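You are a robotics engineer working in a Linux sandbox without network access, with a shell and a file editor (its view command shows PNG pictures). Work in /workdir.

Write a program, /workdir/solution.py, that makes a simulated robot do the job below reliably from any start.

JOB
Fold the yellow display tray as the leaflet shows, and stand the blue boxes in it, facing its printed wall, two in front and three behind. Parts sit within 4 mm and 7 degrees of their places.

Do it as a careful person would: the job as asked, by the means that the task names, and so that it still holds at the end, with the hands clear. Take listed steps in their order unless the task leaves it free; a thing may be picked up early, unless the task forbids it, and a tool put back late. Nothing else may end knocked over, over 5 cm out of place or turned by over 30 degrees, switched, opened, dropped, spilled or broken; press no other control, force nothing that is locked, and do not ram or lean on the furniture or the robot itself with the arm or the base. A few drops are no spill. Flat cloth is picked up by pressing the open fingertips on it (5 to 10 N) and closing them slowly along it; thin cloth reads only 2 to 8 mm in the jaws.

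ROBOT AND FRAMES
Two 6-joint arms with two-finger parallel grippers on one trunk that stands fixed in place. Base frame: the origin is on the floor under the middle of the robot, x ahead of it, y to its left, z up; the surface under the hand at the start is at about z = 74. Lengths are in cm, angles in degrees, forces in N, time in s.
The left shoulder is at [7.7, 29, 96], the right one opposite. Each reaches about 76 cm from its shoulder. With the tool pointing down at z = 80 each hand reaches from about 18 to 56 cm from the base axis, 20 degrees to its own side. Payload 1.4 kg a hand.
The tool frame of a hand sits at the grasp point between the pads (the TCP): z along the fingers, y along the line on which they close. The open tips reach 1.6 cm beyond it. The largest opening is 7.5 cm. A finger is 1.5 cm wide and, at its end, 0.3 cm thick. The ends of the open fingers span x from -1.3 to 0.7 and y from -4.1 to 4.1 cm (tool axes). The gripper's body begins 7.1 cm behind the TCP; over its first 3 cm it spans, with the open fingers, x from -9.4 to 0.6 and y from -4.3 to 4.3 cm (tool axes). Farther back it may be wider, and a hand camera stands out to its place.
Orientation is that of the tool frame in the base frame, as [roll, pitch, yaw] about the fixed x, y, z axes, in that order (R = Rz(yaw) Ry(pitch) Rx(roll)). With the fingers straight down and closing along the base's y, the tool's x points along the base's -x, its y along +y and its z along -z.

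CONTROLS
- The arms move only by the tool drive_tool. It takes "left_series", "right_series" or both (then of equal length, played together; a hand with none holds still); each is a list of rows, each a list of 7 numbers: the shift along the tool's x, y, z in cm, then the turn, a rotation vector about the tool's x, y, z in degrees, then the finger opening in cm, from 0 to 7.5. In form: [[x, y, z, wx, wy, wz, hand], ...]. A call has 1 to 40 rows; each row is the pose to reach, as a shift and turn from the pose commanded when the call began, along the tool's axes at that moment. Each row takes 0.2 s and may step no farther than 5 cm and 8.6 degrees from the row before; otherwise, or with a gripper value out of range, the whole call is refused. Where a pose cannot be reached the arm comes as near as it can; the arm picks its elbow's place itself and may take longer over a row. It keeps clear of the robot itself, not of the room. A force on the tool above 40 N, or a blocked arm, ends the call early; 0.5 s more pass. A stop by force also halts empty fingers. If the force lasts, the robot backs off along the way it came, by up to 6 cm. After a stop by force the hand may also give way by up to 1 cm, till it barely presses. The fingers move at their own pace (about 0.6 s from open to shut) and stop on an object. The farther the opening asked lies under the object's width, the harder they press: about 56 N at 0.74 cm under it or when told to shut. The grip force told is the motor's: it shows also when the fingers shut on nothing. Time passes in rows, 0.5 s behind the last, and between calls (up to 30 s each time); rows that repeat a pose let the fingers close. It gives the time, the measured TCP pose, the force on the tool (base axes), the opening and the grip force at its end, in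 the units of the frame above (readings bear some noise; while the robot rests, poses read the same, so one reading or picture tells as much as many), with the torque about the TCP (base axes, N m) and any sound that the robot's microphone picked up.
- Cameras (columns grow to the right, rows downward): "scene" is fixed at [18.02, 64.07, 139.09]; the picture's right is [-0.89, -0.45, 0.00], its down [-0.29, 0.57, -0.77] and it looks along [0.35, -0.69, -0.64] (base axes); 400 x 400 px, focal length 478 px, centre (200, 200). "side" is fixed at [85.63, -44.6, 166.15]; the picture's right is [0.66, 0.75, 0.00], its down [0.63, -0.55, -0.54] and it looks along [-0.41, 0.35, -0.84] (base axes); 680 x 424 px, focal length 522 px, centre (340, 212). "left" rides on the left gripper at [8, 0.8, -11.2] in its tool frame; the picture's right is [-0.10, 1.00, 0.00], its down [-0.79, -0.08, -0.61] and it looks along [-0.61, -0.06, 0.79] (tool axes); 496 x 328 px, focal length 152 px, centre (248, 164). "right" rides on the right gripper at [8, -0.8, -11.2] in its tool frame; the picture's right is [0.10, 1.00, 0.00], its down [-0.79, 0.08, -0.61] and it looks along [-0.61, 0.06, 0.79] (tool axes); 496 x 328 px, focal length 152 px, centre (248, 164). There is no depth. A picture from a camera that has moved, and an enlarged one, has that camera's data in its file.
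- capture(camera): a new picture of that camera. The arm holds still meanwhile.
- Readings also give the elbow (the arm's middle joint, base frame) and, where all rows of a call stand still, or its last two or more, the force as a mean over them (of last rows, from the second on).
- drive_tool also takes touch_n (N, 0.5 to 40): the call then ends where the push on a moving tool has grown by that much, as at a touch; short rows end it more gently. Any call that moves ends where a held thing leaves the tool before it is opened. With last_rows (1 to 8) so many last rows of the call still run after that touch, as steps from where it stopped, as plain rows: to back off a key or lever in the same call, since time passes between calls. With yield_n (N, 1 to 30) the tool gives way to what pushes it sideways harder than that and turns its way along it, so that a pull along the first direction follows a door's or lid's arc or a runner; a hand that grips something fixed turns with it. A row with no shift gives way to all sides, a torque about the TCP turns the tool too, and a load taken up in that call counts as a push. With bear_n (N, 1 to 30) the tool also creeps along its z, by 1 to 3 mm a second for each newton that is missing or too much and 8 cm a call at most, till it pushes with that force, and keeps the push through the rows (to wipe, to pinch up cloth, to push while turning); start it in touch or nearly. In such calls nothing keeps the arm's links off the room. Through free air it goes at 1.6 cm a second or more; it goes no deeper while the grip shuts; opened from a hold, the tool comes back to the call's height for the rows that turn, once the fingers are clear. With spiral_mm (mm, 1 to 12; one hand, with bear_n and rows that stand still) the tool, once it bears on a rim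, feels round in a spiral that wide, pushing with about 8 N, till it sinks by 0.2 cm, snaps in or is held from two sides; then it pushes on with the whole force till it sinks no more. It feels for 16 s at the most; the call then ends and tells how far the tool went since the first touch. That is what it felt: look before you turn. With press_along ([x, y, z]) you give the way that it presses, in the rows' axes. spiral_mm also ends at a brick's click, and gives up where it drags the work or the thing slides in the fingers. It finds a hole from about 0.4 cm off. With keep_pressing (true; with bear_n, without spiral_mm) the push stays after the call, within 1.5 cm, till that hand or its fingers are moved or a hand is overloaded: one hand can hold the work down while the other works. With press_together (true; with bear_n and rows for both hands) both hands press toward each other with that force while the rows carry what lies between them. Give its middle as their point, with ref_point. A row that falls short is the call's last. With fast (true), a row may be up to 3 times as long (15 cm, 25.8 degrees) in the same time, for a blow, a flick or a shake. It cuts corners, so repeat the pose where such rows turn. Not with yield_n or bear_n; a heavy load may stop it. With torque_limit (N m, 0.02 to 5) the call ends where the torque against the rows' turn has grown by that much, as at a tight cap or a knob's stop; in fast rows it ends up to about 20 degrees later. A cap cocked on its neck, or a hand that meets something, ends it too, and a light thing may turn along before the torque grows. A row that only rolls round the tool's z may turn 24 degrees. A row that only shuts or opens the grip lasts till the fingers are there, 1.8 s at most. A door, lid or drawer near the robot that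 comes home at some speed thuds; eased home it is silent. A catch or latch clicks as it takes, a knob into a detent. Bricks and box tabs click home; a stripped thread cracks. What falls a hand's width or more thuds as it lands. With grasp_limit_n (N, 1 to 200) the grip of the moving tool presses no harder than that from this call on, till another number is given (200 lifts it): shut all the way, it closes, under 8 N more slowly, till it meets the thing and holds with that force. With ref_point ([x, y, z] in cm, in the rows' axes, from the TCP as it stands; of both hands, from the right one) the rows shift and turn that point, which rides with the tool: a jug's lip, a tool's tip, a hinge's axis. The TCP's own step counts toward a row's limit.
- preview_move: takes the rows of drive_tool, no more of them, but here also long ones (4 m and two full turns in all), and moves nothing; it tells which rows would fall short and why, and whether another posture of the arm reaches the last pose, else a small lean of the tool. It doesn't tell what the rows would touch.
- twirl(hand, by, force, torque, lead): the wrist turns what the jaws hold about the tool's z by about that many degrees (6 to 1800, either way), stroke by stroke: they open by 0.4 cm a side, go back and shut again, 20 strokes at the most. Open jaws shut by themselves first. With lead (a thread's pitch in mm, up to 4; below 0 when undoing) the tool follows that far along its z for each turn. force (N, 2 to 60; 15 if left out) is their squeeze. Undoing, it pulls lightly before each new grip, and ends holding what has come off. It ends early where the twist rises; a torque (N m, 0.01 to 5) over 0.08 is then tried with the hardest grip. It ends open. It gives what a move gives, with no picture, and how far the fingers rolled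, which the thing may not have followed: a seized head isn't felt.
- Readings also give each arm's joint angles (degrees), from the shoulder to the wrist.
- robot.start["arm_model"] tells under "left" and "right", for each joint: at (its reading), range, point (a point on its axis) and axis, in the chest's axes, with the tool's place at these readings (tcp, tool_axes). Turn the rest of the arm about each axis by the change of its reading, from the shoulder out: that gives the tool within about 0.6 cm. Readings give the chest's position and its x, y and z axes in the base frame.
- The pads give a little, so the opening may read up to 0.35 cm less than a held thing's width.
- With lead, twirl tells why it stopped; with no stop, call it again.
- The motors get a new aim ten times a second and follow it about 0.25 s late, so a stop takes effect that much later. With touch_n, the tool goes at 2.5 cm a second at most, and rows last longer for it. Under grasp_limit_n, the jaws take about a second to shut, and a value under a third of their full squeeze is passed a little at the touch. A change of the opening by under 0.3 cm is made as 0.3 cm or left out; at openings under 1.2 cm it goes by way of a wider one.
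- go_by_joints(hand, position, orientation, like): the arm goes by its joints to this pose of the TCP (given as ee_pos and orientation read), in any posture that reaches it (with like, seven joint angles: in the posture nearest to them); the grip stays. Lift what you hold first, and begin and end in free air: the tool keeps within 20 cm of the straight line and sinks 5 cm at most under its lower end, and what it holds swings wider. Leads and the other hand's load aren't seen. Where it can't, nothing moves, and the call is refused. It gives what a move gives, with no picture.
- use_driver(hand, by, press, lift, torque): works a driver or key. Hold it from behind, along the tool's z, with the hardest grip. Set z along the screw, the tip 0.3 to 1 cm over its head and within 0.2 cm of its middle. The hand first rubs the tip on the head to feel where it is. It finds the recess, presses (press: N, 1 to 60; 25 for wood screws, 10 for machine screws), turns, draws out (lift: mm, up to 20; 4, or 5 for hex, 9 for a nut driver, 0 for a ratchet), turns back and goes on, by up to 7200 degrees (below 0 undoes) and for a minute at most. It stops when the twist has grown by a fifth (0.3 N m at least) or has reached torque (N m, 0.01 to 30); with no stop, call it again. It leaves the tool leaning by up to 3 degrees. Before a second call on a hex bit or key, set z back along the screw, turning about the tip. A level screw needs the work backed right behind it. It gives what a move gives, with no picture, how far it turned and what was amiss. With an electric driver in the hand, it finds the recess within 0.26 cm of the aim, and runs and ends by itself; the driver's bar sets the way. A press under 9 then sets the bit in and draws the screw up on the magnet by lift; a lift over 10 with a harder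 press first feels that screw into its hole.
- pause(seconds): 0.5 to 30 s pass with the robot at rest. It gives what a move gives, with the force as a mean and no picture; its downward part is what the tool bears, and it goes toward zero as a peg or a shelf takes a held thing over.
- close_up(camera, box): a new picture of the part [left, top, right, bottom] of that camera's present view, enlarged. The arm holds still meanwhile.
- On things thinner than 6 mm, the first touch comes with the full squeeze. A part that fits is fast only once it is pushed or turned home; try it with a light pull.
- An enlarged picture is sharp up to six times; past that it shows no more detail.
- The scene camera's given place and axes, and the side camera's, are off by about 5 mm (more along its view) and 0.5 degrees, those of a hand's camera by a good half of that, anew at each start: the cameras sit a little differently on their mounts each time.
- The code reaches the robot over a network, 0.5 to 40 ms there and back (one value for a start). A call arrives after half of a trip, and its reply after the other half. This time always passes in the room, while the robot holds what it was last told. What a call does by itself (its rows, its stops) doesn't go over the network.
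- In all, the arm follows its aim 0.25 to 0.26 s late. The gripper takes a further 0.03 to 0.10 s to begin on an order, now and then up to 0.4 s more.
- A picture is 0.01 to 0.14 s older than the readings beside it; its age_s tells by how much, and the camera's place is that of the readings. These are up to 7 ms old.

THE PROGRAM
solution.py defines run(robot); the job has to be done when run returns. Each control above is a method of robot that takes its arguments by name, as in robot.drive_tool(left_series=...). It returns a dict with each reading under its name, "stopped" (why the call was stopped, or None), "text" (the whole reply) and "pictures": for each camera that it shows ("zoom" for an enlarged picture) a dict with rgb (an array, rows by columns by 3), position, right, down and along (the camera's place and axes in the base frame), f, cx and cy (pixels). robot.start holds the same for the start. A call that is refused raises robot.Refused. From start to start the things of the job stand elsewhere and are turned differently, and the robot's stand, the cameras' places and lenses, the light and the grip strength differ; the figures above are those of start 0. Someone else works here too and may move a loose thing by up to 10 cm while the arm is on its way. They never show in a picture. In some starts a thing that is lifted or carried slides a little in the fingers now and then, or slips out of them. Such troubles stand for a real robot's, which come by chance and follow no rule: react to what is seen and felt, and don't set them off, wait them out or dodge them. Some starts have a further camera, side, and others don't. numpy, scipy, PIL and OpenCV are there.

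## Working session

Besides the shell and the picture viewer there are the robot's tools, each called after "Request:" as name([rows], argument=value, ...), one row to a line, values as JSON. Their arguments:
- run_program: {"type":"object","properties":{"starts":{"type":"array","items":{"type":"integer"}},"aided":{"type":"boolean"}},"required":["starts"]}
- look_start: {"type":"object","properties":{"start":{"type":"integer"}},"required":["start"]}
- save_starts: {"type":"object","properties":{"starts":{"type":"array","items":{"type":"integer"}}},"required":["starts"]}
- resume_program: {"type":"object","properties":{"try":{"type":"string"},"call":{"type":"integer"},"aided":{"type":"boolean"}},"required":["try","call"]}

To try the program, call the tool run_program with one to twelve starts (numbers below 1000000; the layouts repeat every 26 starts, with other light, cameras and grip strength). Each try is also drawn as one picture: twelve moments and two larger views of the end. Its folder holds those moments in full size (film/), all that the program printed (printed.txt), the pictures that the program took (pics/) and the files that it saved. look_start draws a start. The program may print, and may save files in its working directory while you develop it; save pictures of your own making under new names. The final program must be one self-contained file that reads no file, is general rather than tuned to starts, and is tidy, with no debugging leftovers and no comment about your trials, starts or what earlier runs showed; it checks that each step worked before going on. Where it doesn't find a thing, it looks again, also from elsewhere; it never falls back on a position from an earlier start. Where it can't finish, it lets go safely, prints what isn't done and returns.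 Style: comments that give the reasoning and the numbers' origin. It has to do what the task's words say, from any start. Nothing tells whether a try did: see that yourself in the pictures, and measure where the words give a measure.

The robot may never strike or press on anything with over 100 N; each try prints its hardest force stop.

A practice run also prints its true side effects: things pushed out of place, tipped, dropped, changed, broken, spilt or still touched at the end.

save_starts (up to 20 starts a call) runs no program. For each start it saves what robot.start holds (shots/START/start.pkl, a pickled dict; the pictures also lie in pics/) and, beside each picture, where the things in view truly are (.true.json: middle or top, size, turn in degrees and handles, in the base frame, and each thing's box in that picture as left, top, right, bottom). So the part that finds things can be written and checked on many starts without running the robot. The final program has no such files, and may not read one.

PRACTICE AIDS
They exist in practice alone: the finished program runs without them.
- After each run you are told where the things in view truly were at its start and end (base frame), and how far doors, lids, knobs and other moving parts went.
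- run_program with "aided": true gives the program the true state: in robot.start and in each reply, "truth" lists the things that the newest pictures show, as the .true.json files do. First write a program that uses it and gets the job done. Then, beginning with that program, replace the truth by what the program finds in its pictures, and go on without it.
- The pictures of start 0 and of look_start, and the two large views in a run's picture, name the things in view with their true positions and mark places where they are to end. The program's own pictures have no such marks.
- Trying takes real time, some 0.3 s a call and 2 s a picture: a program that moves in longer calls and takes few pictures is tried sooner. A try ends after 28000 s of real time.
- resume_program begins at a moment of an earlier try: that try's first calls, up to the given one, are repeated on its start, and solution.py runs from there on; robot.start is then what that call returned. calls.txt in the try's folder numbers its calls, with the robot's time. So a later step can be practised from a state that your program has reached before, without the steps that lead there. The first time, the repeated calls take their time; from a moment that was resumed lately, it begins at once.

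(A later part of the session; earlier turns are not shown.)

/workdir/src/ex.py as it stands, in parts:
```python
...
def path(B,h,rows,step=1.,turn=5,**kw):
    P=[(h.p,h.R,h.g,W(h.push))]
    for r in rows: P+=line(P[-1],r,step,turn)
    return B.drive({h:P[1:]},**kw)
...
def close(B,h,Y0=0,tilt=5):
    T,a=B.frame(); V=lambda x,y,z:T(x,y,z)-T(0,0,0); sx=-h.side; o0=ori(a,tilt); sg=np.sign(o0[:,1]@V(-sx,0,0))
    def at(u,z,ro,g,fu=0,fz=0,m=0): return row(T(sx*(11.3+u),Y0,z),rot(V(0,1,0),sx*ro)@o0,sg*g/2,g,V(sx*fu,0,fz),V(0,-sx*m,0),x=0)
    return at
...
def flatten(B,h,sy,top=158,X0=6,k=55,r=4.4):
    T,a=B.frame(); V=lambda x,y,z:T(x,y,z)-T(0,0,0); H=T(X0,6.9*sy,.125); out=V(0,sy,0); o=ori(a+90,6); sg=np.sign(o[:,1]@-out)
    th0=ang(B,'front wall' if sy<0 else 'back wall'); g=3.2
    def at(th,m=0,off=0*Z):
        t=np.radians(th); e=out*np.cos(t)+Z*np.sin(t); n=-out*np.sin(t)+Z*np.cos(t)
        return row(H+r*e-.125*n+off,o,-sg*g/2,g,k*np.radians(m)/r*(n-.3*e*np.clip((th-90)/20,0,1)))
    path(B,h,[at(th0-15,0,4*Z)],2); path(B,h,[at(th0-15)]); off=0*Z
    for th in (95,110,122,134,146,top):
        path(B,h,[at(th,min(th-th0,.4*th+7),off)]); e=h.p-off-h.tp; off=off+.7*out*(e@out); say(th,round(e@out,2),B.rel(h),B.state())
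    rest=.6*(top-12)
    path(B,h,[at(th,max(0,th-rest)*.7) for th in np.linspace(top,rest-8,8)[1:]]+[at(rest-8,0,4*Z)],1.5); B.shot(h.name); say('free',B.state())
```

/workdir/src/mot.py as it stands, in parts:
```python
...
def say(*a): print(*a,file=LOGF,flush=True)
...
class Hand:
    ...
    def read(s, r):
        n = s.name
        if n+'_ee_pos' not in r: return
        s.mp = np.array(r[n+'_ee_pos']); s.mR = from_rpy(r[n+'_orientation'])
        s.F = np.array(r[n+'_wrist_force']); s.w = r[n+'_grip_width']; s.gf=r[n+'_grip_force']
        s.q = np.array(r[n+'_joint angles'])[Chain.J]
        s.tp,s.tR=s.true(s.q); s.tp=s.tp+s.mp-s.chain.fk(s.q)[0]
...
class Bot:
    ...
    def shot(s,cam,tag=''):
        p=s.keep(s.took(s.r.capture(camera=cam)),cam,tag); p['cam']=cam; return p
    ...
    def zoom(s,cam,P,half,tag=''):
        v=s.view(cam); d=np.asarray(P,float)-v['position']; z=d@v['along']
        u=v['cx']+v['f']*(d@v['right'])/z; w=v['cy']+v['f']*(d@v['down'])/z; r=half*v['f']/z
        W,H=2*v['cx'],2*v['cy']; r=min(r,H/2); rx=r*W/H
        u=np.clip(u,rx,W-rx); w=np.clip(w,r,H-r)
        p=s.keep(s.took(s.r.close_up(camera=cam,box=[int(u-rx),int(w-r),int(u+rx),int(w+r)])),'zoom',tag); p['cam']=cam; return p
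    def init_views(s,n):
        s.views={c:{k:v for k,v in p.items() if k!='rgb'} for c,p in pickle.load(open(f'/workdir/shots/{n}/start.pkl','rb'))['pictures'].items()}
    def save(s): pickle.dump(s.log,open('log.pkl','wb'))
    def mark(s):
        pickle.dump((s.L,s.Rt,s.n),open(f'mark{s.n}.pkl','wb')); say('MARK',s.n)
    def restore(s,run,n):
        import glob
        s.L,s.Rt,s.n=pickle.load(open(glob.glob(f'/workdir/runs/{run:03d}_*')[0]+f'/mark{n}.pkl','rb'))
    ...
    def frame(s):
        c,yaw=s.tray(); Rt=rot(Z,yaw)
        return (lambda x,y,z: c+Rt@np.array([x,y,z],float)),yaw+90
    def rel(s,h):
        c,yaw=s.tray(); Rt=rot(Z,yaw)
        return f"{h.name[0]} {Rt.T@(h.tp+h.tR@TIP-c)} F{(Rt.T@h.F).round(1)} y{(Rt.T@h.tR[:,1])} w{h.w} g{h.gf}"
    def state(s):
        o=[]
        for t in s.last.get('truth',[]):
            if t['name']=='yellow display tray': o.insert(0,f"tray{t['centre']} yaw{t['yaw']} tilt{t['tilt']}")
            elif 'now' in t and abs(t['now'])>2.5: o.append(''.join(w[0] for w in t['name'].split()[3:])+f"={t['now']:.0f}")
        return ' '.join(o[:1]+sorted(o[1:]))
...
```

```bash
cd /workdir; cat dev.py o.py src/vis.py fitcal.py plan.py; cat runs/046*/out.txt 2>/dev/null || ls runs/046*
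```

```text
import numpy as np,cv2,pickle,json,glob
from PIL import Image
def proj(p,P):
    d=np.asarray(P,float)-p['position']
    z=d@p['along']
    return np.stack([p['cx']+p['f']*(d@p['right'])/z,p['cy']+p['f']*(d@p['down'])/z],-1)
def ortho(p,c,yaw,w,h,S,z):
    u,v=np.meshgrid((np.arange(int(w*S))+.5)/S-w/2,h/2-(np.arange(int(h*S))+.5)/S)
    a=np.radians(yaw)
    P=np.stack([c[0]+u*np.cos(a)-v*np.sin(a),c[1]+u*np.sin(a)+v*np.cos(a),u*0+z],-1)
    q=(proj(p,P)-.5).astype(np.float32)
    return cv2.remap(p['rgb'],q[...,0],q[...,1],cv2.INTER_CUBIC)
def start(s): return pickle.load(open(f'/workdir/shots/{s}/start.pkl','rb'))
def truth(s):
    T={}
    for f in glob.glob(f'/workdir/shots/{s}/pics/*.true.json'):
        for t in json.load(open(f))['things']: T[(t['name'],tuple(t['centre']))]=t
    return list(T.values())
def grid(ims,n,name='/workdir/pics/m.png',w=None):
    if w: ims=[cv2.resize(i,(w,int(i.shape[0]*w/i.shape[1])),interpolation=cv2.INTER_AREA if w<i.shape[1] else cv2.INTER_CUBIC) for i in ims]
    H=max(i.shape[0] for i in ims);W=max(i.shape[1] for i in ims)
    o=np.zeros((H*((len(ims)+n-1)//n),W*n,3),np.uint8)
    for k,i in enumerate(ims): o[k//n*H:k//n*H+i.shape[0],k%n*W:k%n*W+i.shape[1]]=i[...,:3]
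    Image.fromarray(o).save(name)
import os
def lastrun(k=-1): return '/workdir/runs/'+sorted(os.listdir('/workdir/runs'),key=lambda n:int(n.split('_')[0]))[k]
def run(n): return glob.glob(f'/workdir/runs/{n:03d}_*')[0]
def log(n=None): return pickle.load(open((lastrun() if n is None else run(n))+'/log.pkl','rb'))
def bright(i,g=.6): return (255*(i/255.)**g).astype(np.uint8)
import sys
from dev import *
r=lastrun(); print(r); print(open(r+'/out.txt').read())
try:
    L=log(); n=int(sys.argv[1]) if len(sys.argv)>1 else 4
    grid([bright(p['rgb'][67:333] if p['rgb'].shape[0]==p['rgb'].shape[1] else p['rgb'],.8) for p in L],n,w=int(sys.argv[2]) if len(sys.argv)>2 else 400)
except Exception as e: print(e)
import cv2
from kin import *
from scipy.ndimage import map_coordinates
from scipy.optimize import least_squares
Q=[(0,12.27),(11.0,12.27),(11.15,12.05),(15.0,11.8),(17.55,10.45),(17.55,7.75),(17.1,7.25),(16.65,7.2),(16.65,6.7),(22.5,6.25),(22.5,5.05),(22.73,4.85),(22.73,2.45),(22.5,2.25),(22.5,0)]
def sample(a,b,step,inset=.25):
    a,b=np.array(a,float),np.array(b,float); l=np.linalg.norm(b-a)
    if l<2*inset+.2: return []
    n=max(1,int(round((l-2*inset)/step)))
    return [(a+(b-a)*(inset+(l-2*inset)*(k+.5)/n)/l,(b-a)/l) for k in range(n)]
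def blank_edges(step=.6):
    P,N=[],[]
    for sx in(1,-1):
        for sy in(1,-1):
            for a,b in zip(Q,Q[1:]):
                for p,t in sample(a,b,step):
                    P.append([p[0]*sx,p[1]*sy,.25]); N.append([-t[1]*sx,t[0]*sy,0])
    return np.array(P),np.array(N)
def axes(p):
    return Rot.from_matrix(np.stack([p['right'],p['down'],p['along']],1)).as_matrix()
def pix(p,C): return np.stack([p['cx']+p['f']*C[...,0]/C[...,2],p['cy']+p['f']*C[...,1]/C[...,2]],-1)
def yellowness(rgb):
    c=cv2.GaussianBlur(rgb.astype(np.float32),(0,0),.6)
    return c,(c[...,0]-c[...,2])/(c.sum(-1)+15)
def fit_cam(p,c,yaw,P=None,N=None):
    """true camera pose, given the blank's pose"""
    if P is None: P,N=blank_edges()
    Rt=rot(Z,yaw); P=P@Rt.T+c; N=N@Rt.T; T=np.cross(Z,N)
    col,yl=yellowness(p['rgb']); lin=col[...,0]-col[...,2]
    R0,t0=axes(p),p['position']; x=np.zeros(6); k=p['f']/152
    def cam(x,P): return (P-t0-x[:3])@(Rot.from_rotvec(x[3:],degrees=True).as_matrix()@R0)
    H,W=yl.shape
    for rad in(30,24,16,10,6,4,3,3):
        rad=rad*k if rad>4 else rad*max(1,k/2)
        C=cam(x,P); u=pix(p,C); t=pix(p,cam(x,P+.01*T))-u; n=np.stack([t[:,1],-t[:,0]],1); n/=np.linalg.norm(n,axis=1)[:,None]
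        n*=np.sign(((pix(p,cam(x,P+.01*N))-u)*n).sum(1))[:,None]
        s=np.arange(-rad-3,rad+3.01,.5); q=u[:,None]+s[None,:,None]*n[:,None]-.5
        ins=(q[...,0]>0)&(q[...,0]<W-1)&(q[...,1]>0)&(q[...,1]<H-1)
        v=map_coordinates(yl,[q[...,1],q[...,0]],order=1); w=map_coordinates(lin,[q[...,1],q[...,0]],order=1)
        g=map_coordinates(col[...,1],[q[...,1],q[...,0]],order=1)
        good=(v[:,:-10]>.25)&(v[:,10:]<.15)&ins[:,:-10]&ins[:,10:]&(g[:,10:]>.4*g[:,:-10])
        mid=(w[:,:-10]+w[:,10:])/2
        sc=np.where(good,(w[:,4:-6]-w[:,6:-4]),0)*(1-.5*np.abs(s[5:-5])/rad)
        j=sc.argmax(1); i=np.arange(len(j)); ok=(sc[i,j]>0)&(C[:,2]>1)
        d=s[j+5]+(w[i,j+5]-mid[i,j])/np.maximum(w[i,j+4]-w[i,j+6],1e-3)
        tgt=(u+d[:,None]*n)[ok]
        f=lambda x: np.r_[((pix(p,cam(x,P[ok]))-tgt)*n[ok]).sum(1),x[:3]*.3*rad/3,x[3:]*.05]
        r=least_squares(f,x,loss='soft_l1',f_scale=max(.4,rad/8)); x=r.x
    res=r.fun[:-6]
    return t0+x[:3],Rot.from_rotvec(x[3:],degrees=True).as_matrix()@R0,ok,res
def true_tool(p,c,yaw):
    t,R,ok,res=fit_cam(p,c,yaw); h=p[p['cam']+'_hand']
    D=R@axes(p).T
    return t+D@(h['mp']-p['position']),D@h['mR'],ok.sum(),np.median(np.abs(res))
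import sys; sys.path.insert(0,'src')
from vis import *
from dev import *
np.set_printoptions(precision=2,suppress=True,linewidth=170)
st=start(11)
def rv(w): return Rot.from_rotvec(w,degrees=True).as_matrix()
for hn in('left','right'):
    ch=Chain(st['arm_model'][hn],st['chest position'])
    D=[]
    for p in log(7):
        if p['tag']=='cal' and p['cam']==hn:
            tp,tR,n,e=true_tool(p,np.array([47.25,-6.9,74]),-91.4); D.append((p[hn+'_hand'],tp,tR))
    def model(x,h,mode):
        p0,R0=ch.fk(h['q']); p,R=ch.fk(h['q']+x[:6])
        if mode>=1: p=p0
        if mode==2: p=ch.fk(h['q']+x[18:24])[0]
        p=p+h['mp']-p0
        p=p+R@x[6:9]; R=R@rv(x[9:12])
        c=np.array([47,-7,74]);B=rv(x[15:18])
        return c+B@(p-c)+x[12:15],B@R
    for mode,sb in((0,.05),(0,3),(1,.05),(1,1),(2,.05)):
        sig=np.r_[[5]*6,[.3 if mode else 2]*3,[.3]*3,[sb]*3,[sb]*2,.3,[1]*6]
        def f(x):
            o=[]
            for h,tp,tR in D:
                p,R=model(x,h,mode); o+=[(p-tp)/.05,rotvec(R@tR.T)/.15]
            return np.r_[np.concatenate(o),x/sig]
        r=least_squares(f,np.zeros(24)); e=r.fun[:-24].reshape(-1,6)
        print(hn,mode,sb,'rms',np.sqrt((e**2).mean(0))*([.05]*3+[.15]*3),'\n   ',r.x)
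import os,sys; os.chdir('/tmp'); sys.path[:0]=['/workdir','/workdir/src']
from mot import *
from dev import *
class F: start=start(11)
B=Bot(F); L,R=B.L,B.Rt
def frame(c,yaw):
    Rt=rot(Z,yaw); c=np.array([*c,74.])
    return (lambda x,y,z: c+Rt@np.array([x,y,z],float)),yaw+90
def S(h,p,o,g=0):
    q,e=h.solve(p-o@TIP,o,np.array([h.head(p)*-h.side,30,90,40,90,0])); return spheres(h,q,g),q.round(),round(e,2)
def pair(l,r):
    a,b=S(L,*l),S(R,*r); return f"gap {gap(a[0],b[0]):.1f} L{a[1]} {a[2]} R{b[1]} {b[2]}"
ear 90 r [11.   -2.01  2.22] F[ 2.2 -3.2  1.5] y[-1.   -0.01 -0.  ] w0.26 g17.2 tray[38.4, -3.4, 74.1] yaw-99.0 tilt0 fw=86 lbe=-4 lfe=-7 rbe=-4 rfe=90 riw=20
ear 142 r [ 7.13 -3.88  2.17] F[ 1.3 -0.4  1.3] y[-0.6  -0.8  -0.05] w0.26 g17.8 tray[38.4, -3.4, 74.1] yaw-99.0 tilt0 bw=81 fw=85 lbe=-4 lfe=-7 liw=20 rfe=142
free tray[38.4, -3.4, 74.1] yaw-99.0 tilt0 bw=81 fw=82 lbe=-4 lfe=-7 liw=20 rfe=74
ear 90 r [10.96  2.31  2.04] F[ 1.8 -1.7 -1. ] y[-1.  0. -0.] w0.26 g17.2 tray[38.4, -3.4, 74.1] yaw-99.0 tilt0 bw=86 lbe=-4 lfe=-7 rbe=90 rfe=74 riw=20
ear 142 r [7.71 3.77 2.03] F[ 2.1 -1.   1.9] y[-0.68  0.73 -0.07] w0.41 g16.0 tray[38.4, -3.4, 74.1] yaw-99.0 tilt0 bw=83 lbe=-4 lfe=-7 liw=20 rbe=133 rfe=74
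free tray[38.4, -3.4, 74.1] yaw-99.0 tilt0 bw=81 lbe=-4 lfe=-7 liw=20 rbe=72 rfe=74
MARK 181
MARK 188
(-2.4, 7.7, 42, 5.2, -1.5, -1.5) 0.19 r [10.62 -0.05  6.24] F[2.  0.7 3.6] y[-0.73 -0.    0.68] w5.18 g0.1 tray[38.4, -3.4, 74.1] yaw-99.0 tilt0 bw=75 fw=76 lfe=-7 rbe=86 rfe=86 riw=62 row=77 rwt=13
(-3.8, 6, 36, 5.2, -1.5, -2) 0.2 r [9.37 0.01 5.17] F[ 2.  -2.2  4.7] y[-0.79 -0.01  0.61] w5.22 g1.2 tray[38.4, -3.4, 74.1] yaw-99.0 tilt0 bw=75 fw=76 lfe=-7 rbe=93 rfe=93 riw=66 row=91 rwt=12
(-3.8, 4.5, 24, 4.5, -1, -3) 0.09 r [9.43 0.08 4.28] F[ 2.5 -1.6  4.7] y[-0.9  -0.    0.43] w4.51 g0.3 tray[38.4, -3.4, 74.1] yaw-99.0 tilt0 bw=75 fw=76 lfe=-7 rbe=95 rfe=96 riw=88 row=92 rwt=13
(-3.1, 3.1, 15, 3.5, -1, -4) 0.13 r [9.7  0.06 4.01] F[ 5.5 -1.9 13. ] y[-0.95  0.01  0.3 ] w3.63 g21.0 tray[38.4, -3.4, 74.1] yaw-99.0 tilt0 bw=76 fw=76 lfe=-7 rbe=90 rfe=90 riw=111 row=90 rwt=4
(-2.2, 2.3, 10, 2.4, -1, -4) 0.37 r [9.83 0.05 3.92] F[ 4.8 -3.8 13.9] y[-0.97  0.01  0.22] w3.37 g37.5 tray[38.4, -3.4, 74.1] yaw-99.0 tilt0 bw=76 fw=77 lfe=-7 rbe=90 rfe=90 riw=111 row=90 rwt=10
(-1.4, 1.9, 3, 1.5, -1, -3) 0.57 r [9.98 0.07 3.85] F[ 3.8 -2.8 14.5] y[-0.99  0.01  0.12] w3.03 g33.6 tray[38.4, -3.4, 74.1] yaw-99.0 tilt0 bw=78 fw=78 lfe=-7 rbe=90 rfe=90 riw=113 row=90 rwt=15
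(-0.85, 1.8, 0, 0.8, -1, -2, 10) 0.62 r [10.12  0.09  3.77] F[ 3.5 -4.3 11.8] y[-1.    0.01  0.07] w2.77 g31.0 tray[38.4, -3.4, 74.1] yaw-99.0 tilt0 bw=78 fw=78 lfe=-7 rbe=90 rfe=90 riw=114 row=90 rwt=18
(-0.85, 1.8, 0, 0.3, -1, -2, 10) 0.11 r [10.4   0.09  3.73] F[ 2.1 -1.6 13.1] y[-1.    0.01  0.06] w2.29 g28.5 tray[38.4, -3.4, 74.1] yaw-99.0 tilt0 bw=80 fw=80 lfe=-7 rbe=90 rfe=90 riw=116 row=90 rwt=24
MARK 204
```

View /workdir/start0/pics/000_side.png

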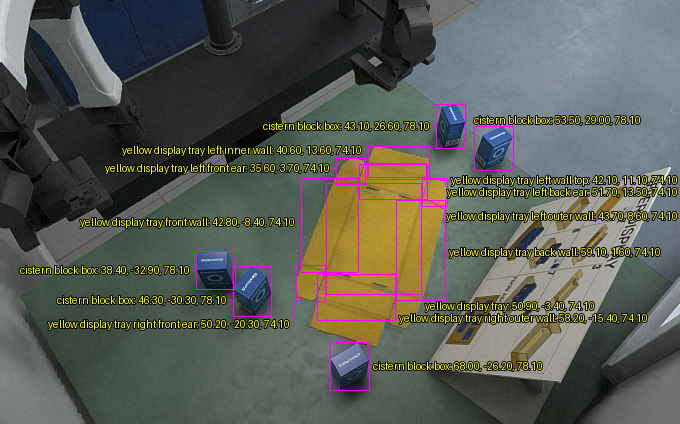

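```bash
cd /workdir
cat > solution.py <<'E'
import sys; sys.path.insert(0,'/workdir/src')
from ex import *
def run(robot):
    B=Bot(robot); B.init_views(11); B.restore(46,204); L,R=B.L,B.Rt
    at=close(B,R); T,a=B.frame(); ex=T(1,0,0)-T(0,0,0); off=0
    for i,A in enumerate(([(-1.5,2.5,5,4,-1,-2),(-3.1,3.5,15,5,-1,-2),(-3.8,4.5,24,5.2,-1,-2)],[(-3.8,6,30,5.2,-1.5,-2)],
        [(-3.8,4.5,24,4.5,-2,-3)],[(-3.8,3.5,15,4.5,-3,-5)],[(-3.1,2.5,15,4,-3,-6)],[(-2.2,2.0,10,2.4,-2,-6)],[(-1.4,1.6,3,1.5,-1,-6)],[(-.85,1.5,0,.8,-1,-4,10)]*3,[(-.85,1.5,0,.3,-1,-2,10)]*3)):
        path(B,R,[at(v[0]+off,*v[1:]) for v in A],grasp_limit_n=40); e=(R.p-R.tp)@ex-off; off+=.5*e
        B.zoom('scene',T(12,0,3),9); say(A[-1],round(e,2),B.rel(R),B.state())
    B.mark(); B.save()
E
```

```text
(no output)
```

Request:
resume_program(try="046_start11", call=204, aided=true)

```text
start 11: the program ran to its end; ended at 429 s after 18 calls; force stops 0; side effects: offer tray is still touched; offer tray right side is still touched; offer tray right roll is still touched; offer tray right inner is still touched; picture: runs/047_start11/film.png
truly, at the start (base frame, cm): yellow display tray middle [47.2, -6.9, 74.1], turned -91.0 degrees; cistern block box middle [40.4, 20.1, 78.1], turned -107.0 degrees; cistern block box middle [49.7, 25.2, 78.1], turned -81.0 degrees; cistern block box middle [28.3, -24.8, 78.1], turned -69.0 degrees; cistern block box middle [41.0, -40.0, 78.1], turned -106.0 degrees; cistern block box middle [57.0, -37.3, 78.1], turned -111.0 degrees; yellow display tray left front ear middle [38.1, 7.4, 74.1], turned to 0.0 degrees (shut 90.0, open 0.0); yellow display tray left outer wall middle [47.6, 7.1, 74.1], turned to 0.0 degrees (shut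 90.0, open 0.0); yellow display tray left wall top middle [47.6, 10.1, 74.1], turned to 0.0 degrees (shut 90.0, open 0.0); yellow display tray front wall middle [37.7, -6.7, 74.1], turned to 0.0 degrees (shut 90.0, open 0.0); yellow display tray left inner wall middle [47.7, 13.0, 74.1], turned to 0.0 degrees (shut 90.0, open 0.0); yellow display tray left back ear middle [57.0, 6.9, 74.1], turned to 0.0 degrees (shut 90.0, open 0.0); yellow display tray back wall middle [56.8, -7.1, 74.1], turned to 0.0 degrees (shut 90.0, open 0.0); yellow display tray right front ear middle [37.5, -20.8, 74.1], turned to 0.0 degrees (shut 90.0, open 0.0); yellow display tray right outer wall middle [46.9, -20.9, 74.1], turned to 0.0 degrees (shut 90.0, open 0.0); yellow display tray right wall top middle [46.8, -23.9, 74.1], turned to 0.0 degrees (shut 90.0, open 0.0)
truly, at the end (base frame, cm): yellow display tray middle [38.4, -3.4, 74.1], turned -99.0 degrees; cistern block box middle [57.7, 17.1, 78.1], turned -90.0 degrees; cistern block box middle [50.2, 25.6, 78.1], turned -81.0 degrees; cistern block box middle [51.5, -29.1, 78.1], turned -91.0 degrees; cistern block box middle [59.6, -26.9, 78.1], turned -90.0 degrees; cistern block box middle [57.0, -37.3, 78.1], turned -111.0 degrees; yellow display tray right inner wall middle [36.8, -13.1, 78.8], turned to 127.2 degrees (shut 90.0, open 0.0); yellow display tray right outer wall middle [36.5, -14.9, 76.8], turned to 82.7 degrees (shut 90.0, open 0.0); yellow display tray right wall top middle [36.5, -15.3, 79.8], turned to -1.6 degrees (shut 90.0, open 0.0); yellow display tray right front ear middle [32.8, -13.7, 76.8], turned to 88.9 degrees (shut 90.0, open 0.0); yellow display tray right back ear middle [40.6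, -15.0, 76.9], turned to 88.6 degrees (shut 90.0, open 0.0); yellow display tray front wall middle [31.4, -2.3, 76.8], turned to 87.7 degrees (shut 90.0, open 0.0); yellow display tray left outer wall middle [40.5, 10.4, 74.2], turned to 0.5 degrees (shut 90.0, open 0.0); yellow display tray back wall middle [45.4, -4.5, 76.8], turned to 85.2 degrees (shut 90.0, open 0.0); yellow display tray left front ear middle [33.2, 11.6, 76.7], turned to -7.3 degrees (shut 90.0, open 0.0); yellow display tray left wall top middle [41.0, 13.4, 74.2], turned to 0.2 degrees (shut 90.0, open 0.0)
truly, parts that move: yellow display tray left front ear turns from 90 (shut) to 0 (open) degrees: 0 at the start, -7.4 to 0 on the way, -7.3 at the end; yellow display tray left outer wall turns from 90 (shut) to 0 (open) degrees: 0 at the start, 0 to 0.5 on the way, 0.5 at the end; yellow display tray left wall top turns from 90 (shut) to 0 (open) degrees: 0 at the start, 0 to 0.2 on the way, 0.2 at the end; yellow display tray front wall turns from 90 (shut) to 0 (open) degrees: 0 at the start, 0 to 89.2 on the way, 87.7 at the end; yellow display tray left inner wall turns from 90 (shut) to 0 (open) degrees: 0 at the start, 0 to 19.7 on the way, 19.7 at the end; yellow display tray left back ear turns from 90 (shut) to 0 (open) degrees: 0 at the start, -3.6 to 0 on the way, -3.6 at the end; yellow display tray back wall turns from 90 (shut) to 0 (open) degrees: 0 at the start, 0 to 86.5 on the way, 85.2 at the end; yellow display tray right front ear turns from 90 (shut) to 0 (open) degrees: 0 at the start, -7.4 to 141.9 on the way, 88.9 at the end
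```

```bash
cd /workdir; python o.py 3 500
```

```text
/workdir/runs/047_start11
(-3.8, 4.5, 24, 5.2, -1, -2) 0.27 r [9.6  0.09 3.33] F[-2.1  4.2 -0.5] y[-0.91 -0.    0.41] w5.29 g0.4 tray[38.4, -3.4, 74.1] yaw-99.0 tilt0 bw=80 fw=80 lfe=-7 rbe=88 rfe=88 riw=103 row=83 rwt=15
(-3.8, 6, 30, 5.2, -1.5, -2) -0.48 r [10.29 -0.1   3.71] F[-0.4  2.8 -2.4] y[-0.88 -0.01  0.47] w5.14 g1.3 tray[38.4, -3.4, 74.1] yaw-99.0 tilt0 bw=80 fw=80 lfe=-7 rbe=84 rfe=84 riw=100 row=66 rwt=12
(-3.8, 4.5, 24, 4.5, -2, -3) -0.48 r [10.06 -0.24  3.48] F[ 6.2 -3.8  4.6] y[-0.92 -0.01  0.39] w4.77 g25.2 tray[38.4, -3.4, 74.1] yaw-99.0 tilt0 bw=83 fw=83 lfe=-7 rbe=86 rfe=86 riw=113 row=69
(-3.8, 3.5, 15, 4.5, -3, -5) -0.16 r [ 9.87 -0.25  3.13] F[ 5.9 -2.9  8.2] y[-0.97 -0.    0.24] w4.62 g13.4 tray[38.4, -3.4, 74.1] yaw-99.0 tilt0 bw=86 fw=86 lfe=-7 rbe=90 rfe=90 riw=117 row=74
(-3.1, 2.5, 15, 4, -3, -6) 0.28 r [ 9.87 -0.24  3.06] F[ 3.3 -0.7 17.8] y[-0.97 -0.    0.25] w4.55 g35.8 tray[38.4, -3.4, 74.1] yaw-99.0 tilt0 bw=86 fw=86 lfe=-7 rbe=89 rfe=89 riw=124 row=75 rwt=-5
(-2.2, 2.0, 10, 2.4, -2, -6) 0.4 r [ 9.86 -0.24  2.94] F[ 6.  -4.1 13.9] y[-0.98 -0.    0.19] w4.51 g35.3 tray[38.4, -3.4, 74.1] yaw-99.0 tilt0 bw=86 fw=86 lfe=-7 rbe=92 rfe=92 riw=124 row=77 rwt=-4
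(-1.4, 1.6, 3, 1.5, -1, -6) 0.8 r [ 9.78 -0.22  2.66] F[ 2.1 -3.  11. ] y[-1.    0.    0.09] w4.44 g31.1 tray[38.4, -3.4, 74.1] yaw-99.0 tilt0 bw=85 fw=88 lfe=-7 rbe=88 rfe=95 riw=124 row=81
(-0.85, 1.5, 0, 0.8, -1, -4, 10) 0.95 r [ 9.81 -0.14  2.45] F[ 0.4 -3.   7.4] y[-1.    0.01  0.06] w4.37 g36.9 tray[38.4, -3.4, 74.1] yaw-99.0 tilt0 bw=85 fw=89 lfe=-7 rbe=89 rfe=94 riw=127 row=83
(-0.85, 1.5, 0, 0.3, -1, -2, 10) 0.6 r [ 9.91 -0.05  2.45] F[-3.2  1.8  4.5] y[-1.    0.01  0.06] w4.33 g36.2 tray[38.4, -3.4, 74.1] yaw-99.0 tilt0 bw=85 fw=88 lfe=-7 rbe=89 rfe=89 riw=127 row=83
MARK 222
```

View /workdir/pics/m.png

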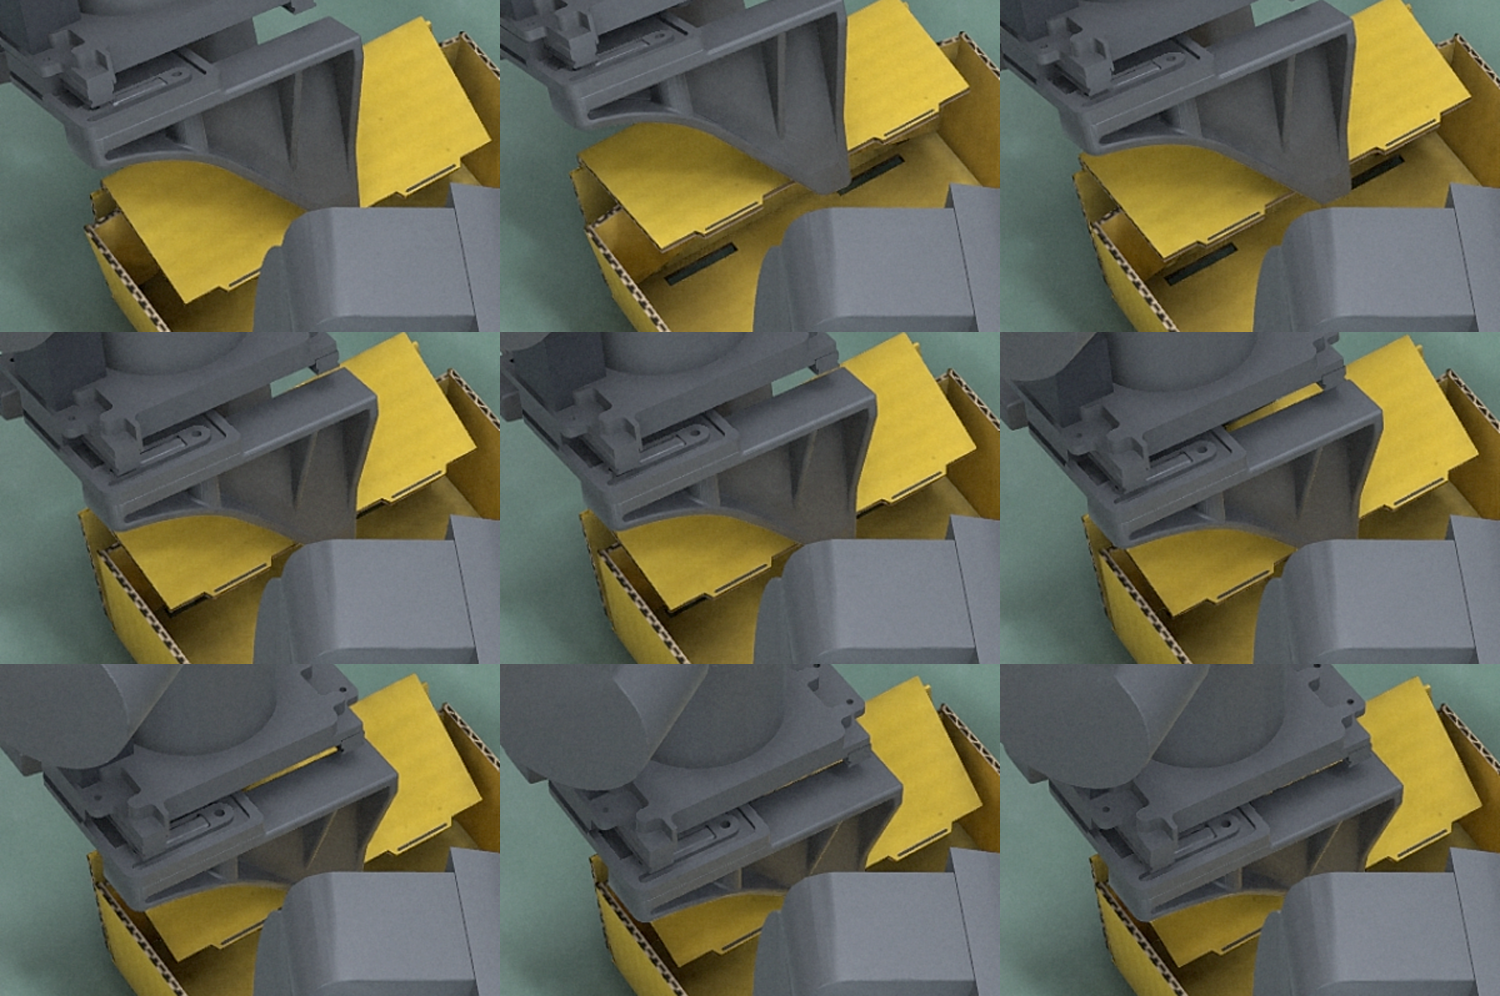

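```bash
cd /workdir; cat > solution.py <<'E'
import sys; sys.path.insert(0,'/workdir/src')
from ex import *
def run(robot):
    B=Bot(robot); B.init_views(11); B.restore(46,188); L,R=B.L,B.Rt
    at=close(B,R); T,a=B.frame(); ex=T(1,0,0)-T(0,0,0); off=0
    for i,A in enumerate(([(9.3,.7,38,0,-1),(8.5,2.8,38,0,-1,1),(7,4.3,38,0,-2,1),(5.2,5.6,38,0,-3),(3.2,6.5,38,0,-3.5),(.6,7,38,1.5,-4),(-1.9,6.8,38,2.5,-4,-2)],
        [(-2,6,32,2.5,-4,-8)],[(-2,5.2,25,2.3,-4,-12)],[(-1.9,4.2,15,2.1,-3,-12)],[(-1.7,3,6,1.8,-2,-9)],[(-1.5,1.8,0,1.6,-1,-6)],[(-.85,1.8,0,.8,-1,-2)]*3,[(-.85,1.8,0,.3,-1,-2)]*3,[(-2,1.8,0,3.5)]*3)):
        path(B,R,[at(v[0]+off,*v[1:]) for v in A],grasp_limit_n=40); e=(R.p-R.tp)@ex-off; off+=.5*e
        B.zoom('scene',T(12,0,3),9); say(A[-1],round(e,2),B.rel(R),B.state())
    B.mark(); B.save()
E
```

```text
(no output)
```

Request:
resume_program(try="046_start11", call=188, aided=true)

```text
start 11: the program ran to its end; ended at 419 s after 18 calls; force stops 0; side effects: offer tray is still touched; offer tray right inner is still touched; picture: runs/048_start11/film.png
truly, at the start (base frame, cm): yellow display tray middle [47.2, -6.9, 74.1], turned -91.0 degrees; cistern block box middle [40.4, 20.1, 78.1], turned -107.0 degrees; cistern block box middle [49.7, 25.2, 78.1], turned -81.0 degrees; cistern block box middle [28.3, -24.8, 78.1], turned -69.0 degrees; cistern block box middle [41.0, -40.0, 78.1], turned -106.0 degrees; cistern block box middle [57.0, -37.3, 78.1], turned -111.0 degrees; yellow display tray left front ear middle [38.1, 7.4, 74.1], turned to 0.0 degrees (shut 90.0, open 0.0); yellow display tray left outer wall middle [47.6, 7.1, 74.1], turned to 0.0 degrees (shut 90.0, open 0.0); yellow display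 tray left wall top middle [47.6, 10.1, 74.1], turned to 0.0 degrees (shut 90.0, open 0.0); yellow display tray front wall middle [37.7, -6.7, 74.1], turned to 0.0 degrees (shut 90.0, open 0.0); yellow display tray left inner wall middle [47.7, 13.0, 74.1], turned to 0.0 degrees (shut 90.0, open 0.0); yellow display tray left back ear middle [57.0, 6.9, 74.1], turned to 0.0 degrees (shut 90.0, open 0.0); yellow display tray back wall middle [56.8, -7.1, 74.1], turned to 0.0 degrees (shut 90.0, open 0.0); yellow display tray right front ear middle [37.5, -20.8, 74.1], turned to 0.0 degrees (shut 90.0, open 0.0); yellow display tray right outer wall middle [46.9, -20.9, 74.1], turned to 0.0 degrees (shut 90.0, open 0.0); yellow display tray right wall top middle [46.8, -23.9, 74.1], turned to 0.0 degrees (shut 90.0, open 0.0)
truly, at the end (base frame, cm): yellow display tray middle [38.4, -3.4, 74.1], turned -99.0 degrees; cistern block box middle [57.7, 17.1, 78.1], turned -90.0 degrees; cistern block box middle [50.2, 25.6, 78.1], turned -81.0 degrees; cistern block box middle [51.5, -29.1, 78.1], turned -91.0 degrees; cistern block box middle [59.6, -26.9, 78.1], turned -90.0 degrees; cistern block box middle [57.0, -37.3, 78.1], turned -111.0 degrees; yellow display tray right wall top middle [36.9, -12.7, 79.5], turned to 16.6 degrees (shut 90.0, open 0.0); yellow display tray right outer wall middle [36.7, -13.7, 76.7], turned to 108.7 degrees (shut 90.0, open 0.0); yellow display tray right inner wall middle [37.3, -10.0, 79.3], turned to 63.6 degrees (shut 90.0, open 0.0); yellow display tray right back ear middle [43.6, -12.6, 77.1], turned to 149.5 degrees (shut 90.0, open 0.0); yellow display tray right front ear middle [30.5, -10.6, 77.1], turned to 149.5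 degrees (shut 90.0, open 0.0); yellow display tray front wall middle [30.4, -2.1, 76.5], turned to 64.1 degrees (shut 90.0, open 0.0); yellow display tray left outer wall middle [40.5, 10.4, 74.2], turned to 0.5 degrees (shut 90.0, open 0.0); yellow display tray back wall middle [46.3, -4.6, 76.5], turned to 64.1 degrees (shut 90.0, open 0.0); yellow display tray left front ear middle [32.3, 11.8, 76.3], turned to -7.3 degrees (shut 90.0, open 0.0); yellow display tray left wall top middle [41.0, 13.4, 74.2], turned to 0.2 degrees (shut 90.0, open 0.0)
truly, parts that move: yellow display tray left front ear turns from 90 (shut) to 0 (open) degrees: 0 at the start, -7.4 to 0 on the way, -7.3 at the end; yellow display tray left outer wall turns from 90 (shut) to 0 (open) degrees: 0 at the start, 0 to 0.5 on the way, 0.5 at the end; yellow display tray left wall top turns from 90 (shut) to 0 (open) degrees: 0 at the start, 0 to 0.2 on the way, 0.2 at the end; yellow display tray front wall turns from 90 (shut) to 0 (open) degrees: 0 at the start, 0 to 85.8 on the way, 64.1 at the end; yellow display tray left inner wall turns from 90 (shut) to 0 (open) degrees: 0 at the start, 0 to 19.7 on the way, 19.7 at the end; yellow display tray left back ear turns from 90 (shut) to 0 (open) degrees: 0 at the start, -3.6 to 0 on the way, -3.6 at the end; yellow display tray back wall turns from 90 (shut) to 0 (open) degrees: 0 at the start, 0 to 85.8 on the way, 64.1 at the end; yellow display tray right front ear turns from 90 (shut) to 0 (open) degrees: 0 at the start, -7.4 to 150.4 on the way, 149.5 at the end
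```

```bash
cd /workdir; python o.py 3 400
```

```text
/workdir/runs/048_start11
(-1.9, 6.8, 38, 2.5, -4, -2) 0.41 r [9.93 0.2  6.62] F[ 4.5 -2.4  2.9] y[-0.77 -0.01  0.64] w2.52 g1.5 tray[38.4, -3.4, 74.1] yaw-99.0 tilt0 bw=75 fw=76 lfe=-7 rbe=106 rfe=108 riw=42 row=94 rwt=9
(-2, 6, 32, 2.5, -4, -8) 0.33 r [9.98 0.23 6.03] F[ 3.6 -3.7  9.2] y[-0.83 -0.    0.56] w2.52 g1.4 tray[38.4, -3.4, 74.1] yaw-99.0 tilt0 bw=75 fw=76 lfe=-7 rbe=111 rfe=113 riw=52 row=95 rwt=12
(-2, 5.2, 25, 2.3, -4, -12) 0.45 r [9.81 0.2  5.78] F[ 4.5 -1.8 14.5] y[-0.88 -0.    0.47] w2.26 g1.4 tray[38.4, -3.4, 74.1] yaw-99.0 tilt0 bw=73 fw=75 lfe=-7 rbe=125 rfe=130 riw=57 row=98 rwt=13
(-1.9, 4.2, 15, 2.1, -3, -12) 1.05 r [9.23 0.23 5.56] F[ 2.3 -2.6 16.8] y[-0.94  0.    0.34] w2.22 g0.5 tray[38.4, -3.4, 74.1] yaw-99.0 tilt0 bw=70 fw=70 lfe=-7 rbe=147 rfe=148 riw=60 row=104 rwt=13
(-1.7, 3, 6, 1.8, -2, -9) 1.08 r [9.24 0.24 5.38] F[ 3.8 -3.3 20.8] y[-0.98  0.    0.22] w1.89 g2.4 tray[38.4, -3.4, 74.1] yaw-99.0 tilt0 bw=69 fw=69 lfe=-7 rbe=149 rfe=149 riw=69 row=105 rwt=15
(-1.5, 1.8, 0, 1.6, -1, -6) 1.24 r [9.12 0.28 5.39] F[ 2.1 -2.2 22.3] y[-0.99  0.    0.15] w1.81 g12.2 tray[38.4, -3.4, 74.1] yaw-99.0 tilt0 bw=69 fw=68 lfe=-7 rbe=151 rfe=150 riw=70 row=106 rwt=14
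(-0.85, 1.8, 0, 0.8, -1, -2) 1.28 r [9.31 0.44 5.43] F[-1.8 -1.2 17.5] y[-0.99  0.    0.16] w1.7 g34.0 tray[38.4, -3.4, 74.1] yaw-99.0 tilt0 bw=68 fw=67 lfe=-7 rbe=150 rfe=149 riw=79 row=107 rwt=5
(-0.85, 1.8, 0, 0.3, -1, -2) 0.65 r [9.67 0.52 5.68] F[-2.6 -2.5 19.2] y[-0.98  0.    0.18] w0.59 g12.0 tray[38.4, -3.4, 74.1] yaw-99.0 tilt0 bw=66 fw=66 lfe=-7 rbe=147 rfe=147 riw=71 row=107 rwt=10
(-2, 1.8, 0, 3.5) -0.02 r [10.83  0.57  5.36] F[-3.2 -2.1 16.4] y[-0.99 -0.01  0.15] w3.55 g2.2 tray[38.4, -3.4, 74.1] yaw-99.0 tilt0 bw=64 fw=64 lfe=-7 rbe=150 rfe=150 riw=64 row=109 rwt=17
MARK 206
```

```bash
cd /workdir; grep -h -E "[rl]wt=|[rl]iw=(2[3-9]|[3-9][0-9])" runs/0[1-3]*/out.txt runs/04[0-3]*/out.txt | cut -c1-230 | sed 's/tray\[[^]]*\] yaw[-0-9.]* tilt[0-9]*//' | head -50
```

```text
4 r [20.23 -0.07  0.99] F[ 4.1  1.  -2.5] w4.03  rfe=22 riw=1 row=3 rwt=1
6 r [20.18 -0.06  1.3 ] F[ 4.6  0.6 -2.7] w4.03  rfe=22 riw=2 row=4 rwt=2
8 r [20.16 -0.08  1.7 ] F[ 5.2  0.4 -1.7] w4.03  rfe=22 riw=2 row=5 rwt=3
10 r [20.1  -0.06  2.14] F[ 3.7  1.1 -1.5] w4.03  rfe=22 riw=3 row=6 rwt=4
12 r [20.05 -0.05  2.39] F[ 4.5 -1.1 -2.5] w4.03  rfe=22 riw=4 row=7 rwt=4
15 r [19.87 -0.06  3.04] F[ 4.2  1.3 -2.5] w4.03  rfe=22 riw=6 row=9 rwt=6
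18 r [19.67 -0.06  3.59] F[ 4.3  0.  -2. ] w4.03  rfe=22 riw=7 row=10 rwt=8
21 r [19.45 -0.06  4.22] F[ 3.8  2.3 -2.3] w4.03  rfe=22 riw=9 row=12 rwt=10
rolled r [ 5.93 -6.96  1.15] F[-7.1  0.1 27.6] y[ 0.06 -0.78  0.63] w0.93 g23.7  fw=117 rbe=2 rfe=-2 row=2 rwt=2
free  fw=67 rfe=-1 rwt=1
shut r [ 5.4  -6.64  0.22] F[-0.4 -5.1 18.4] y[ 0.01 -1.   -0.08] w0.3 g50.8  fw=88 rbe=1 rfe=-1 rwt=1
rolled r [ 5.44 -6.57  1.25] F[-3.7 -2.8 26.6] y[ 0.1  -0.7   0.71] w0.59 g22.4  fw=128 rbe=7 rfe=-9 row=7 rwt=1
free  fw=73 rbe=1 rfe=-1 row=1 rwt=1
shut r [ 5.5  -6.75  0.24] F[ 1.1 -5.  18. ] y[-0.01 -1.   -0.07] w0.22 g45.0  fw=86 rbe=1 rfe=-1 row=1 rwt=1
rolled r [ 5.9  -7.02  0.92] F[-8.4  3.2 26.9] y[ 0.05 -0.77  0.64] w0.96 g23.4  fw=117 rbe=3 rfe=-3 row=3 rwt=1
free  fw=76 rbe=1 rfe=-1 row=1 rwt=1
shut r [5.34 8.93 0.06] F[ 0.3  3.  17.4] y[ 0.   -1.    0.05] w6.33 g9.4  fw=76 rbe=1 rfe=-1 row=1 rwt=1
rolled r [5.46 7.83 1.  ] F[-1.2  2.9 18.3] y[-0.   -0.92 -0.4 ] w3.66 g0.0  bw=10 fw=76 rbe=1 rfe=-1 rwt=1
free  bw=10 fw=76 rbe=1 rfe=-1 rwt=1
shut r [5.18 9.43 0.1 ] F[-0.3  5.6 16.7] y[-0.   -1.    0.04] w5.11 g12.4  bw=12 fw=76 rbe=1 rfe=-1 rwt=1
rolled r [5.59 8.1  2.36] F[ 1.8  0.5 22.1] y[ 0.   -0.61 -0.79] w4.11 g13.4  bw=70 fw=76 rbe=1 rfe=-1 rwt=1
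free  bw=37 fw=76 rbe=1 rfe=-1 rwt=1
shut r [5.45 7.44 0.07] F[-3.3  8.  18.2] y[-0.01 -1.    0.08] w3.03 g2.5  bw=62 fw=76 rbe=1 rfe=-1 rwt=1
rolled r [5.94 6.74 0.42] F[-2.7  0.4 23.3] y[ 0.01 -0.66 -0.75] w0.89 g17.8  bw=128 fw=75 rfe=-1 rwt=1
free  bw=71 fw=75 rfe=-1 rwt=1
shut r [5.45 6.9  0.27] F[-0.9  4.3 11.9] y[-0.   -1.    0.04] w0.22 g51.2  bw=88 fw=75 rfe=-1 rwt=1
rolled r [5.75 6.74 0.63] F[-1.7 -0.9 22.9] y[-0.   -0.57 -0.82] w0.67 g46.8  bw=137 fw=75 lbe=-4 rbe=-4 rfe=-1 rwt=1
free  bw=79 fw=74 lbe=-1 rbe=-1 rfe=-1 row=1 rwt=1
shut r [ 7.07 -6.68  0.41] F[ 0.3 -4.7 14.9] y[ 0.   -1.   -0.03] w0.22 g51.1  bw=78 fw=88 rbe=-1 rfe=-1 row=1 rwt=1
shut r [19.16 -0.77  0.08] F[ 5.5 -1.3 19.3] y[-1.    0.    0.04] w6.4 g7.1  bw=71 fw=75 rfe=-1 rwt=1
rolled r [18.78 -0.8   1.91] F[ 7.8 -4.9 18.2] y[-0.77  0.01 -0.64] w5.11 g11.7  bw=65 fw=75 rfe=-1 riw=38 rwt=7
rolled r [18.67 -0.85  1.84] F[ 5.8 -2.7 18.7] y[-0.78  0.01 -0.63] w4.96 g8.7  bw=64 fw=75 rfe=-1 riw=52 rwt=5
ear 30 r [14.96 -4.44  2.34] F[ 0.6 -4.9  0.3] y[-0.5   0.86  0.15] w1.18 g0.5  fw=79 rfe=29 rwt=1
ear 60 r [12.81 -2.65  2.64] F[ 2.1 -3.5 -0.5] y[-0.86  0.49  0.09] w1.18 g0.5  fw=79 rfe=62 rwt=1
ear 90 r [ 9.98 -2.43  2.76] F[ 3. -4.  1.] y[-1.   -0.    0.02] w1.18 g0.4  fw=77 rfe=96 rwt=1
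ear 120 r [ 7.52 -3.68  2.6 ] F[ 2.3 -0.8  0.6] y[-0.87 -0.5  -0.05] w1.18 g0.2  bw=71 fw=74 rfe=128 rwt=1
ear 145 r [ 6.18 -5.81  2.01] F[-2.9  5.5 -2.2] y[-0.57 -0.81 -0.1 ] w1.18 g0.4  bw=71 fw=72 rfe=158 rwt=1
free  bw=71 fw=71 rfe=81 rwt=1
ear 30 r [14.94  4.45  1.85] F[ 2.4 -0.7 -1.9] y[-0.5  -0.86  0.07] w1.18 g1.2  fw=71 rbe=30 rfe=81 rwt=1
ear 60 r [12.88  2.78  2.13] F[ 1.7  0.1 -1. ] y[-0.87 -0.49  0.05] w1.18 g0.3  fw=71 rbe=61 rfe=81 rwt=1
ear 90 r [10.18  2.73  2.37] F[0.9 2.4 0.2] y[-1.    0.    0.01] w1.18 g0.6  fw=71 rbe=95 rfe=81 rwt=1
ear 120 r [7.52 3.87 2.4 ] F[ 1.7 -2.9  1.1] y[-0.86  0.5  -0.01] w1.18 g0.3  bw=70 fw=71 rbe=128 rfe=81 rwt=1
free  fw=71 rbe=73 rfe=81 rwt=1
 bw=69 fw=71 rfe=81 rwt=1
rolled r [18.48  0.05  2.21] F[ 9.7 -5.2 19. ] y[-0.6   0.01 -0.8 ] w4.62 g11.9  riw=55 rwt=2
rolled 50 l [-18.32   0.13   1.99] F[-7.5 -3.4 18. ] y[-0.64 -0.    0.77] w5.03 g7.3  liw=50 lwt=7 riw=20
(9.3, 0.7, 38, 0, -1) r [20.91 -0.    0.65] F[ 3.5  2.7 -0.6] y[-0.79  0.    0.61] w0.0 g14.8  bw=71 fw=69 lfe=-1 low=1 rbe=74 rfe=72 riw=30 rwt=2
(7.6, 4.9, 38, 0, -1.5, 1) r [18.86 -0.2   4.73] F[ 2.3  1.9 -2.5] y[-0.78  0.    0.62] w0.0 g13.8  bw=71 fw=69 lfe=-1 low=1 rbe=74 rfe=72 riw=39 row=17 rwt=7
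(4.7, 7.4, 38, 0, -2.5) r [15.8  -0.14  7.38] F[ 3.7  3.7 -1.2] y[-0.78  0.    0.62] w0.0 g14.6  bw=71 fw=69 lfe=-1 low=1 rbe=74 rfe=72 riw=44 row=41 rwt=9
(0.8, 8.3, 38, 4.3, -2.5, -2) r [13.47 -0.3   7.01] F[ 2.3 -3.4  4.1] y[-0.78 -0.    0.63] w4.29 g0.3  bw=70 fw=67 lfe=-1 low=1 rbe=79 rfe=77 riw=54 row=63 rwt=12
```

```bash
cd /workdir
python - <<'E'
s=open('src/ex.py').read()
s=s.replace("for th in (95,110,122,134,146,top):\n        path(B,h,[at(th,min(th-th0,.4*th+7),off)])","for th in (95,110,122,134,142,148,154,160,top):\n        path(B,h,[at(th,min(th-th0,.4*th+7)*np.interp(th,[134,148,160],[.6,1.6,1.6]),off)])")
open('src/ex.py','w').write(s)
E
cat > solution.py <<'E'
import sys; sys.path.insert(0,'/workdir/src')
from ex import *
def run(robot):
    B=Bot(robot); B.init_views(11); B.restore(44,169); L,R=B.L,B.Rt
    B.shot('right')
    flatten(B,R,1,top=166); flatten(B,R,-1,top=166); B.shot('scene'); say(B.state())
    B.mark(); B.save()
E
```

```text
(no output)
```

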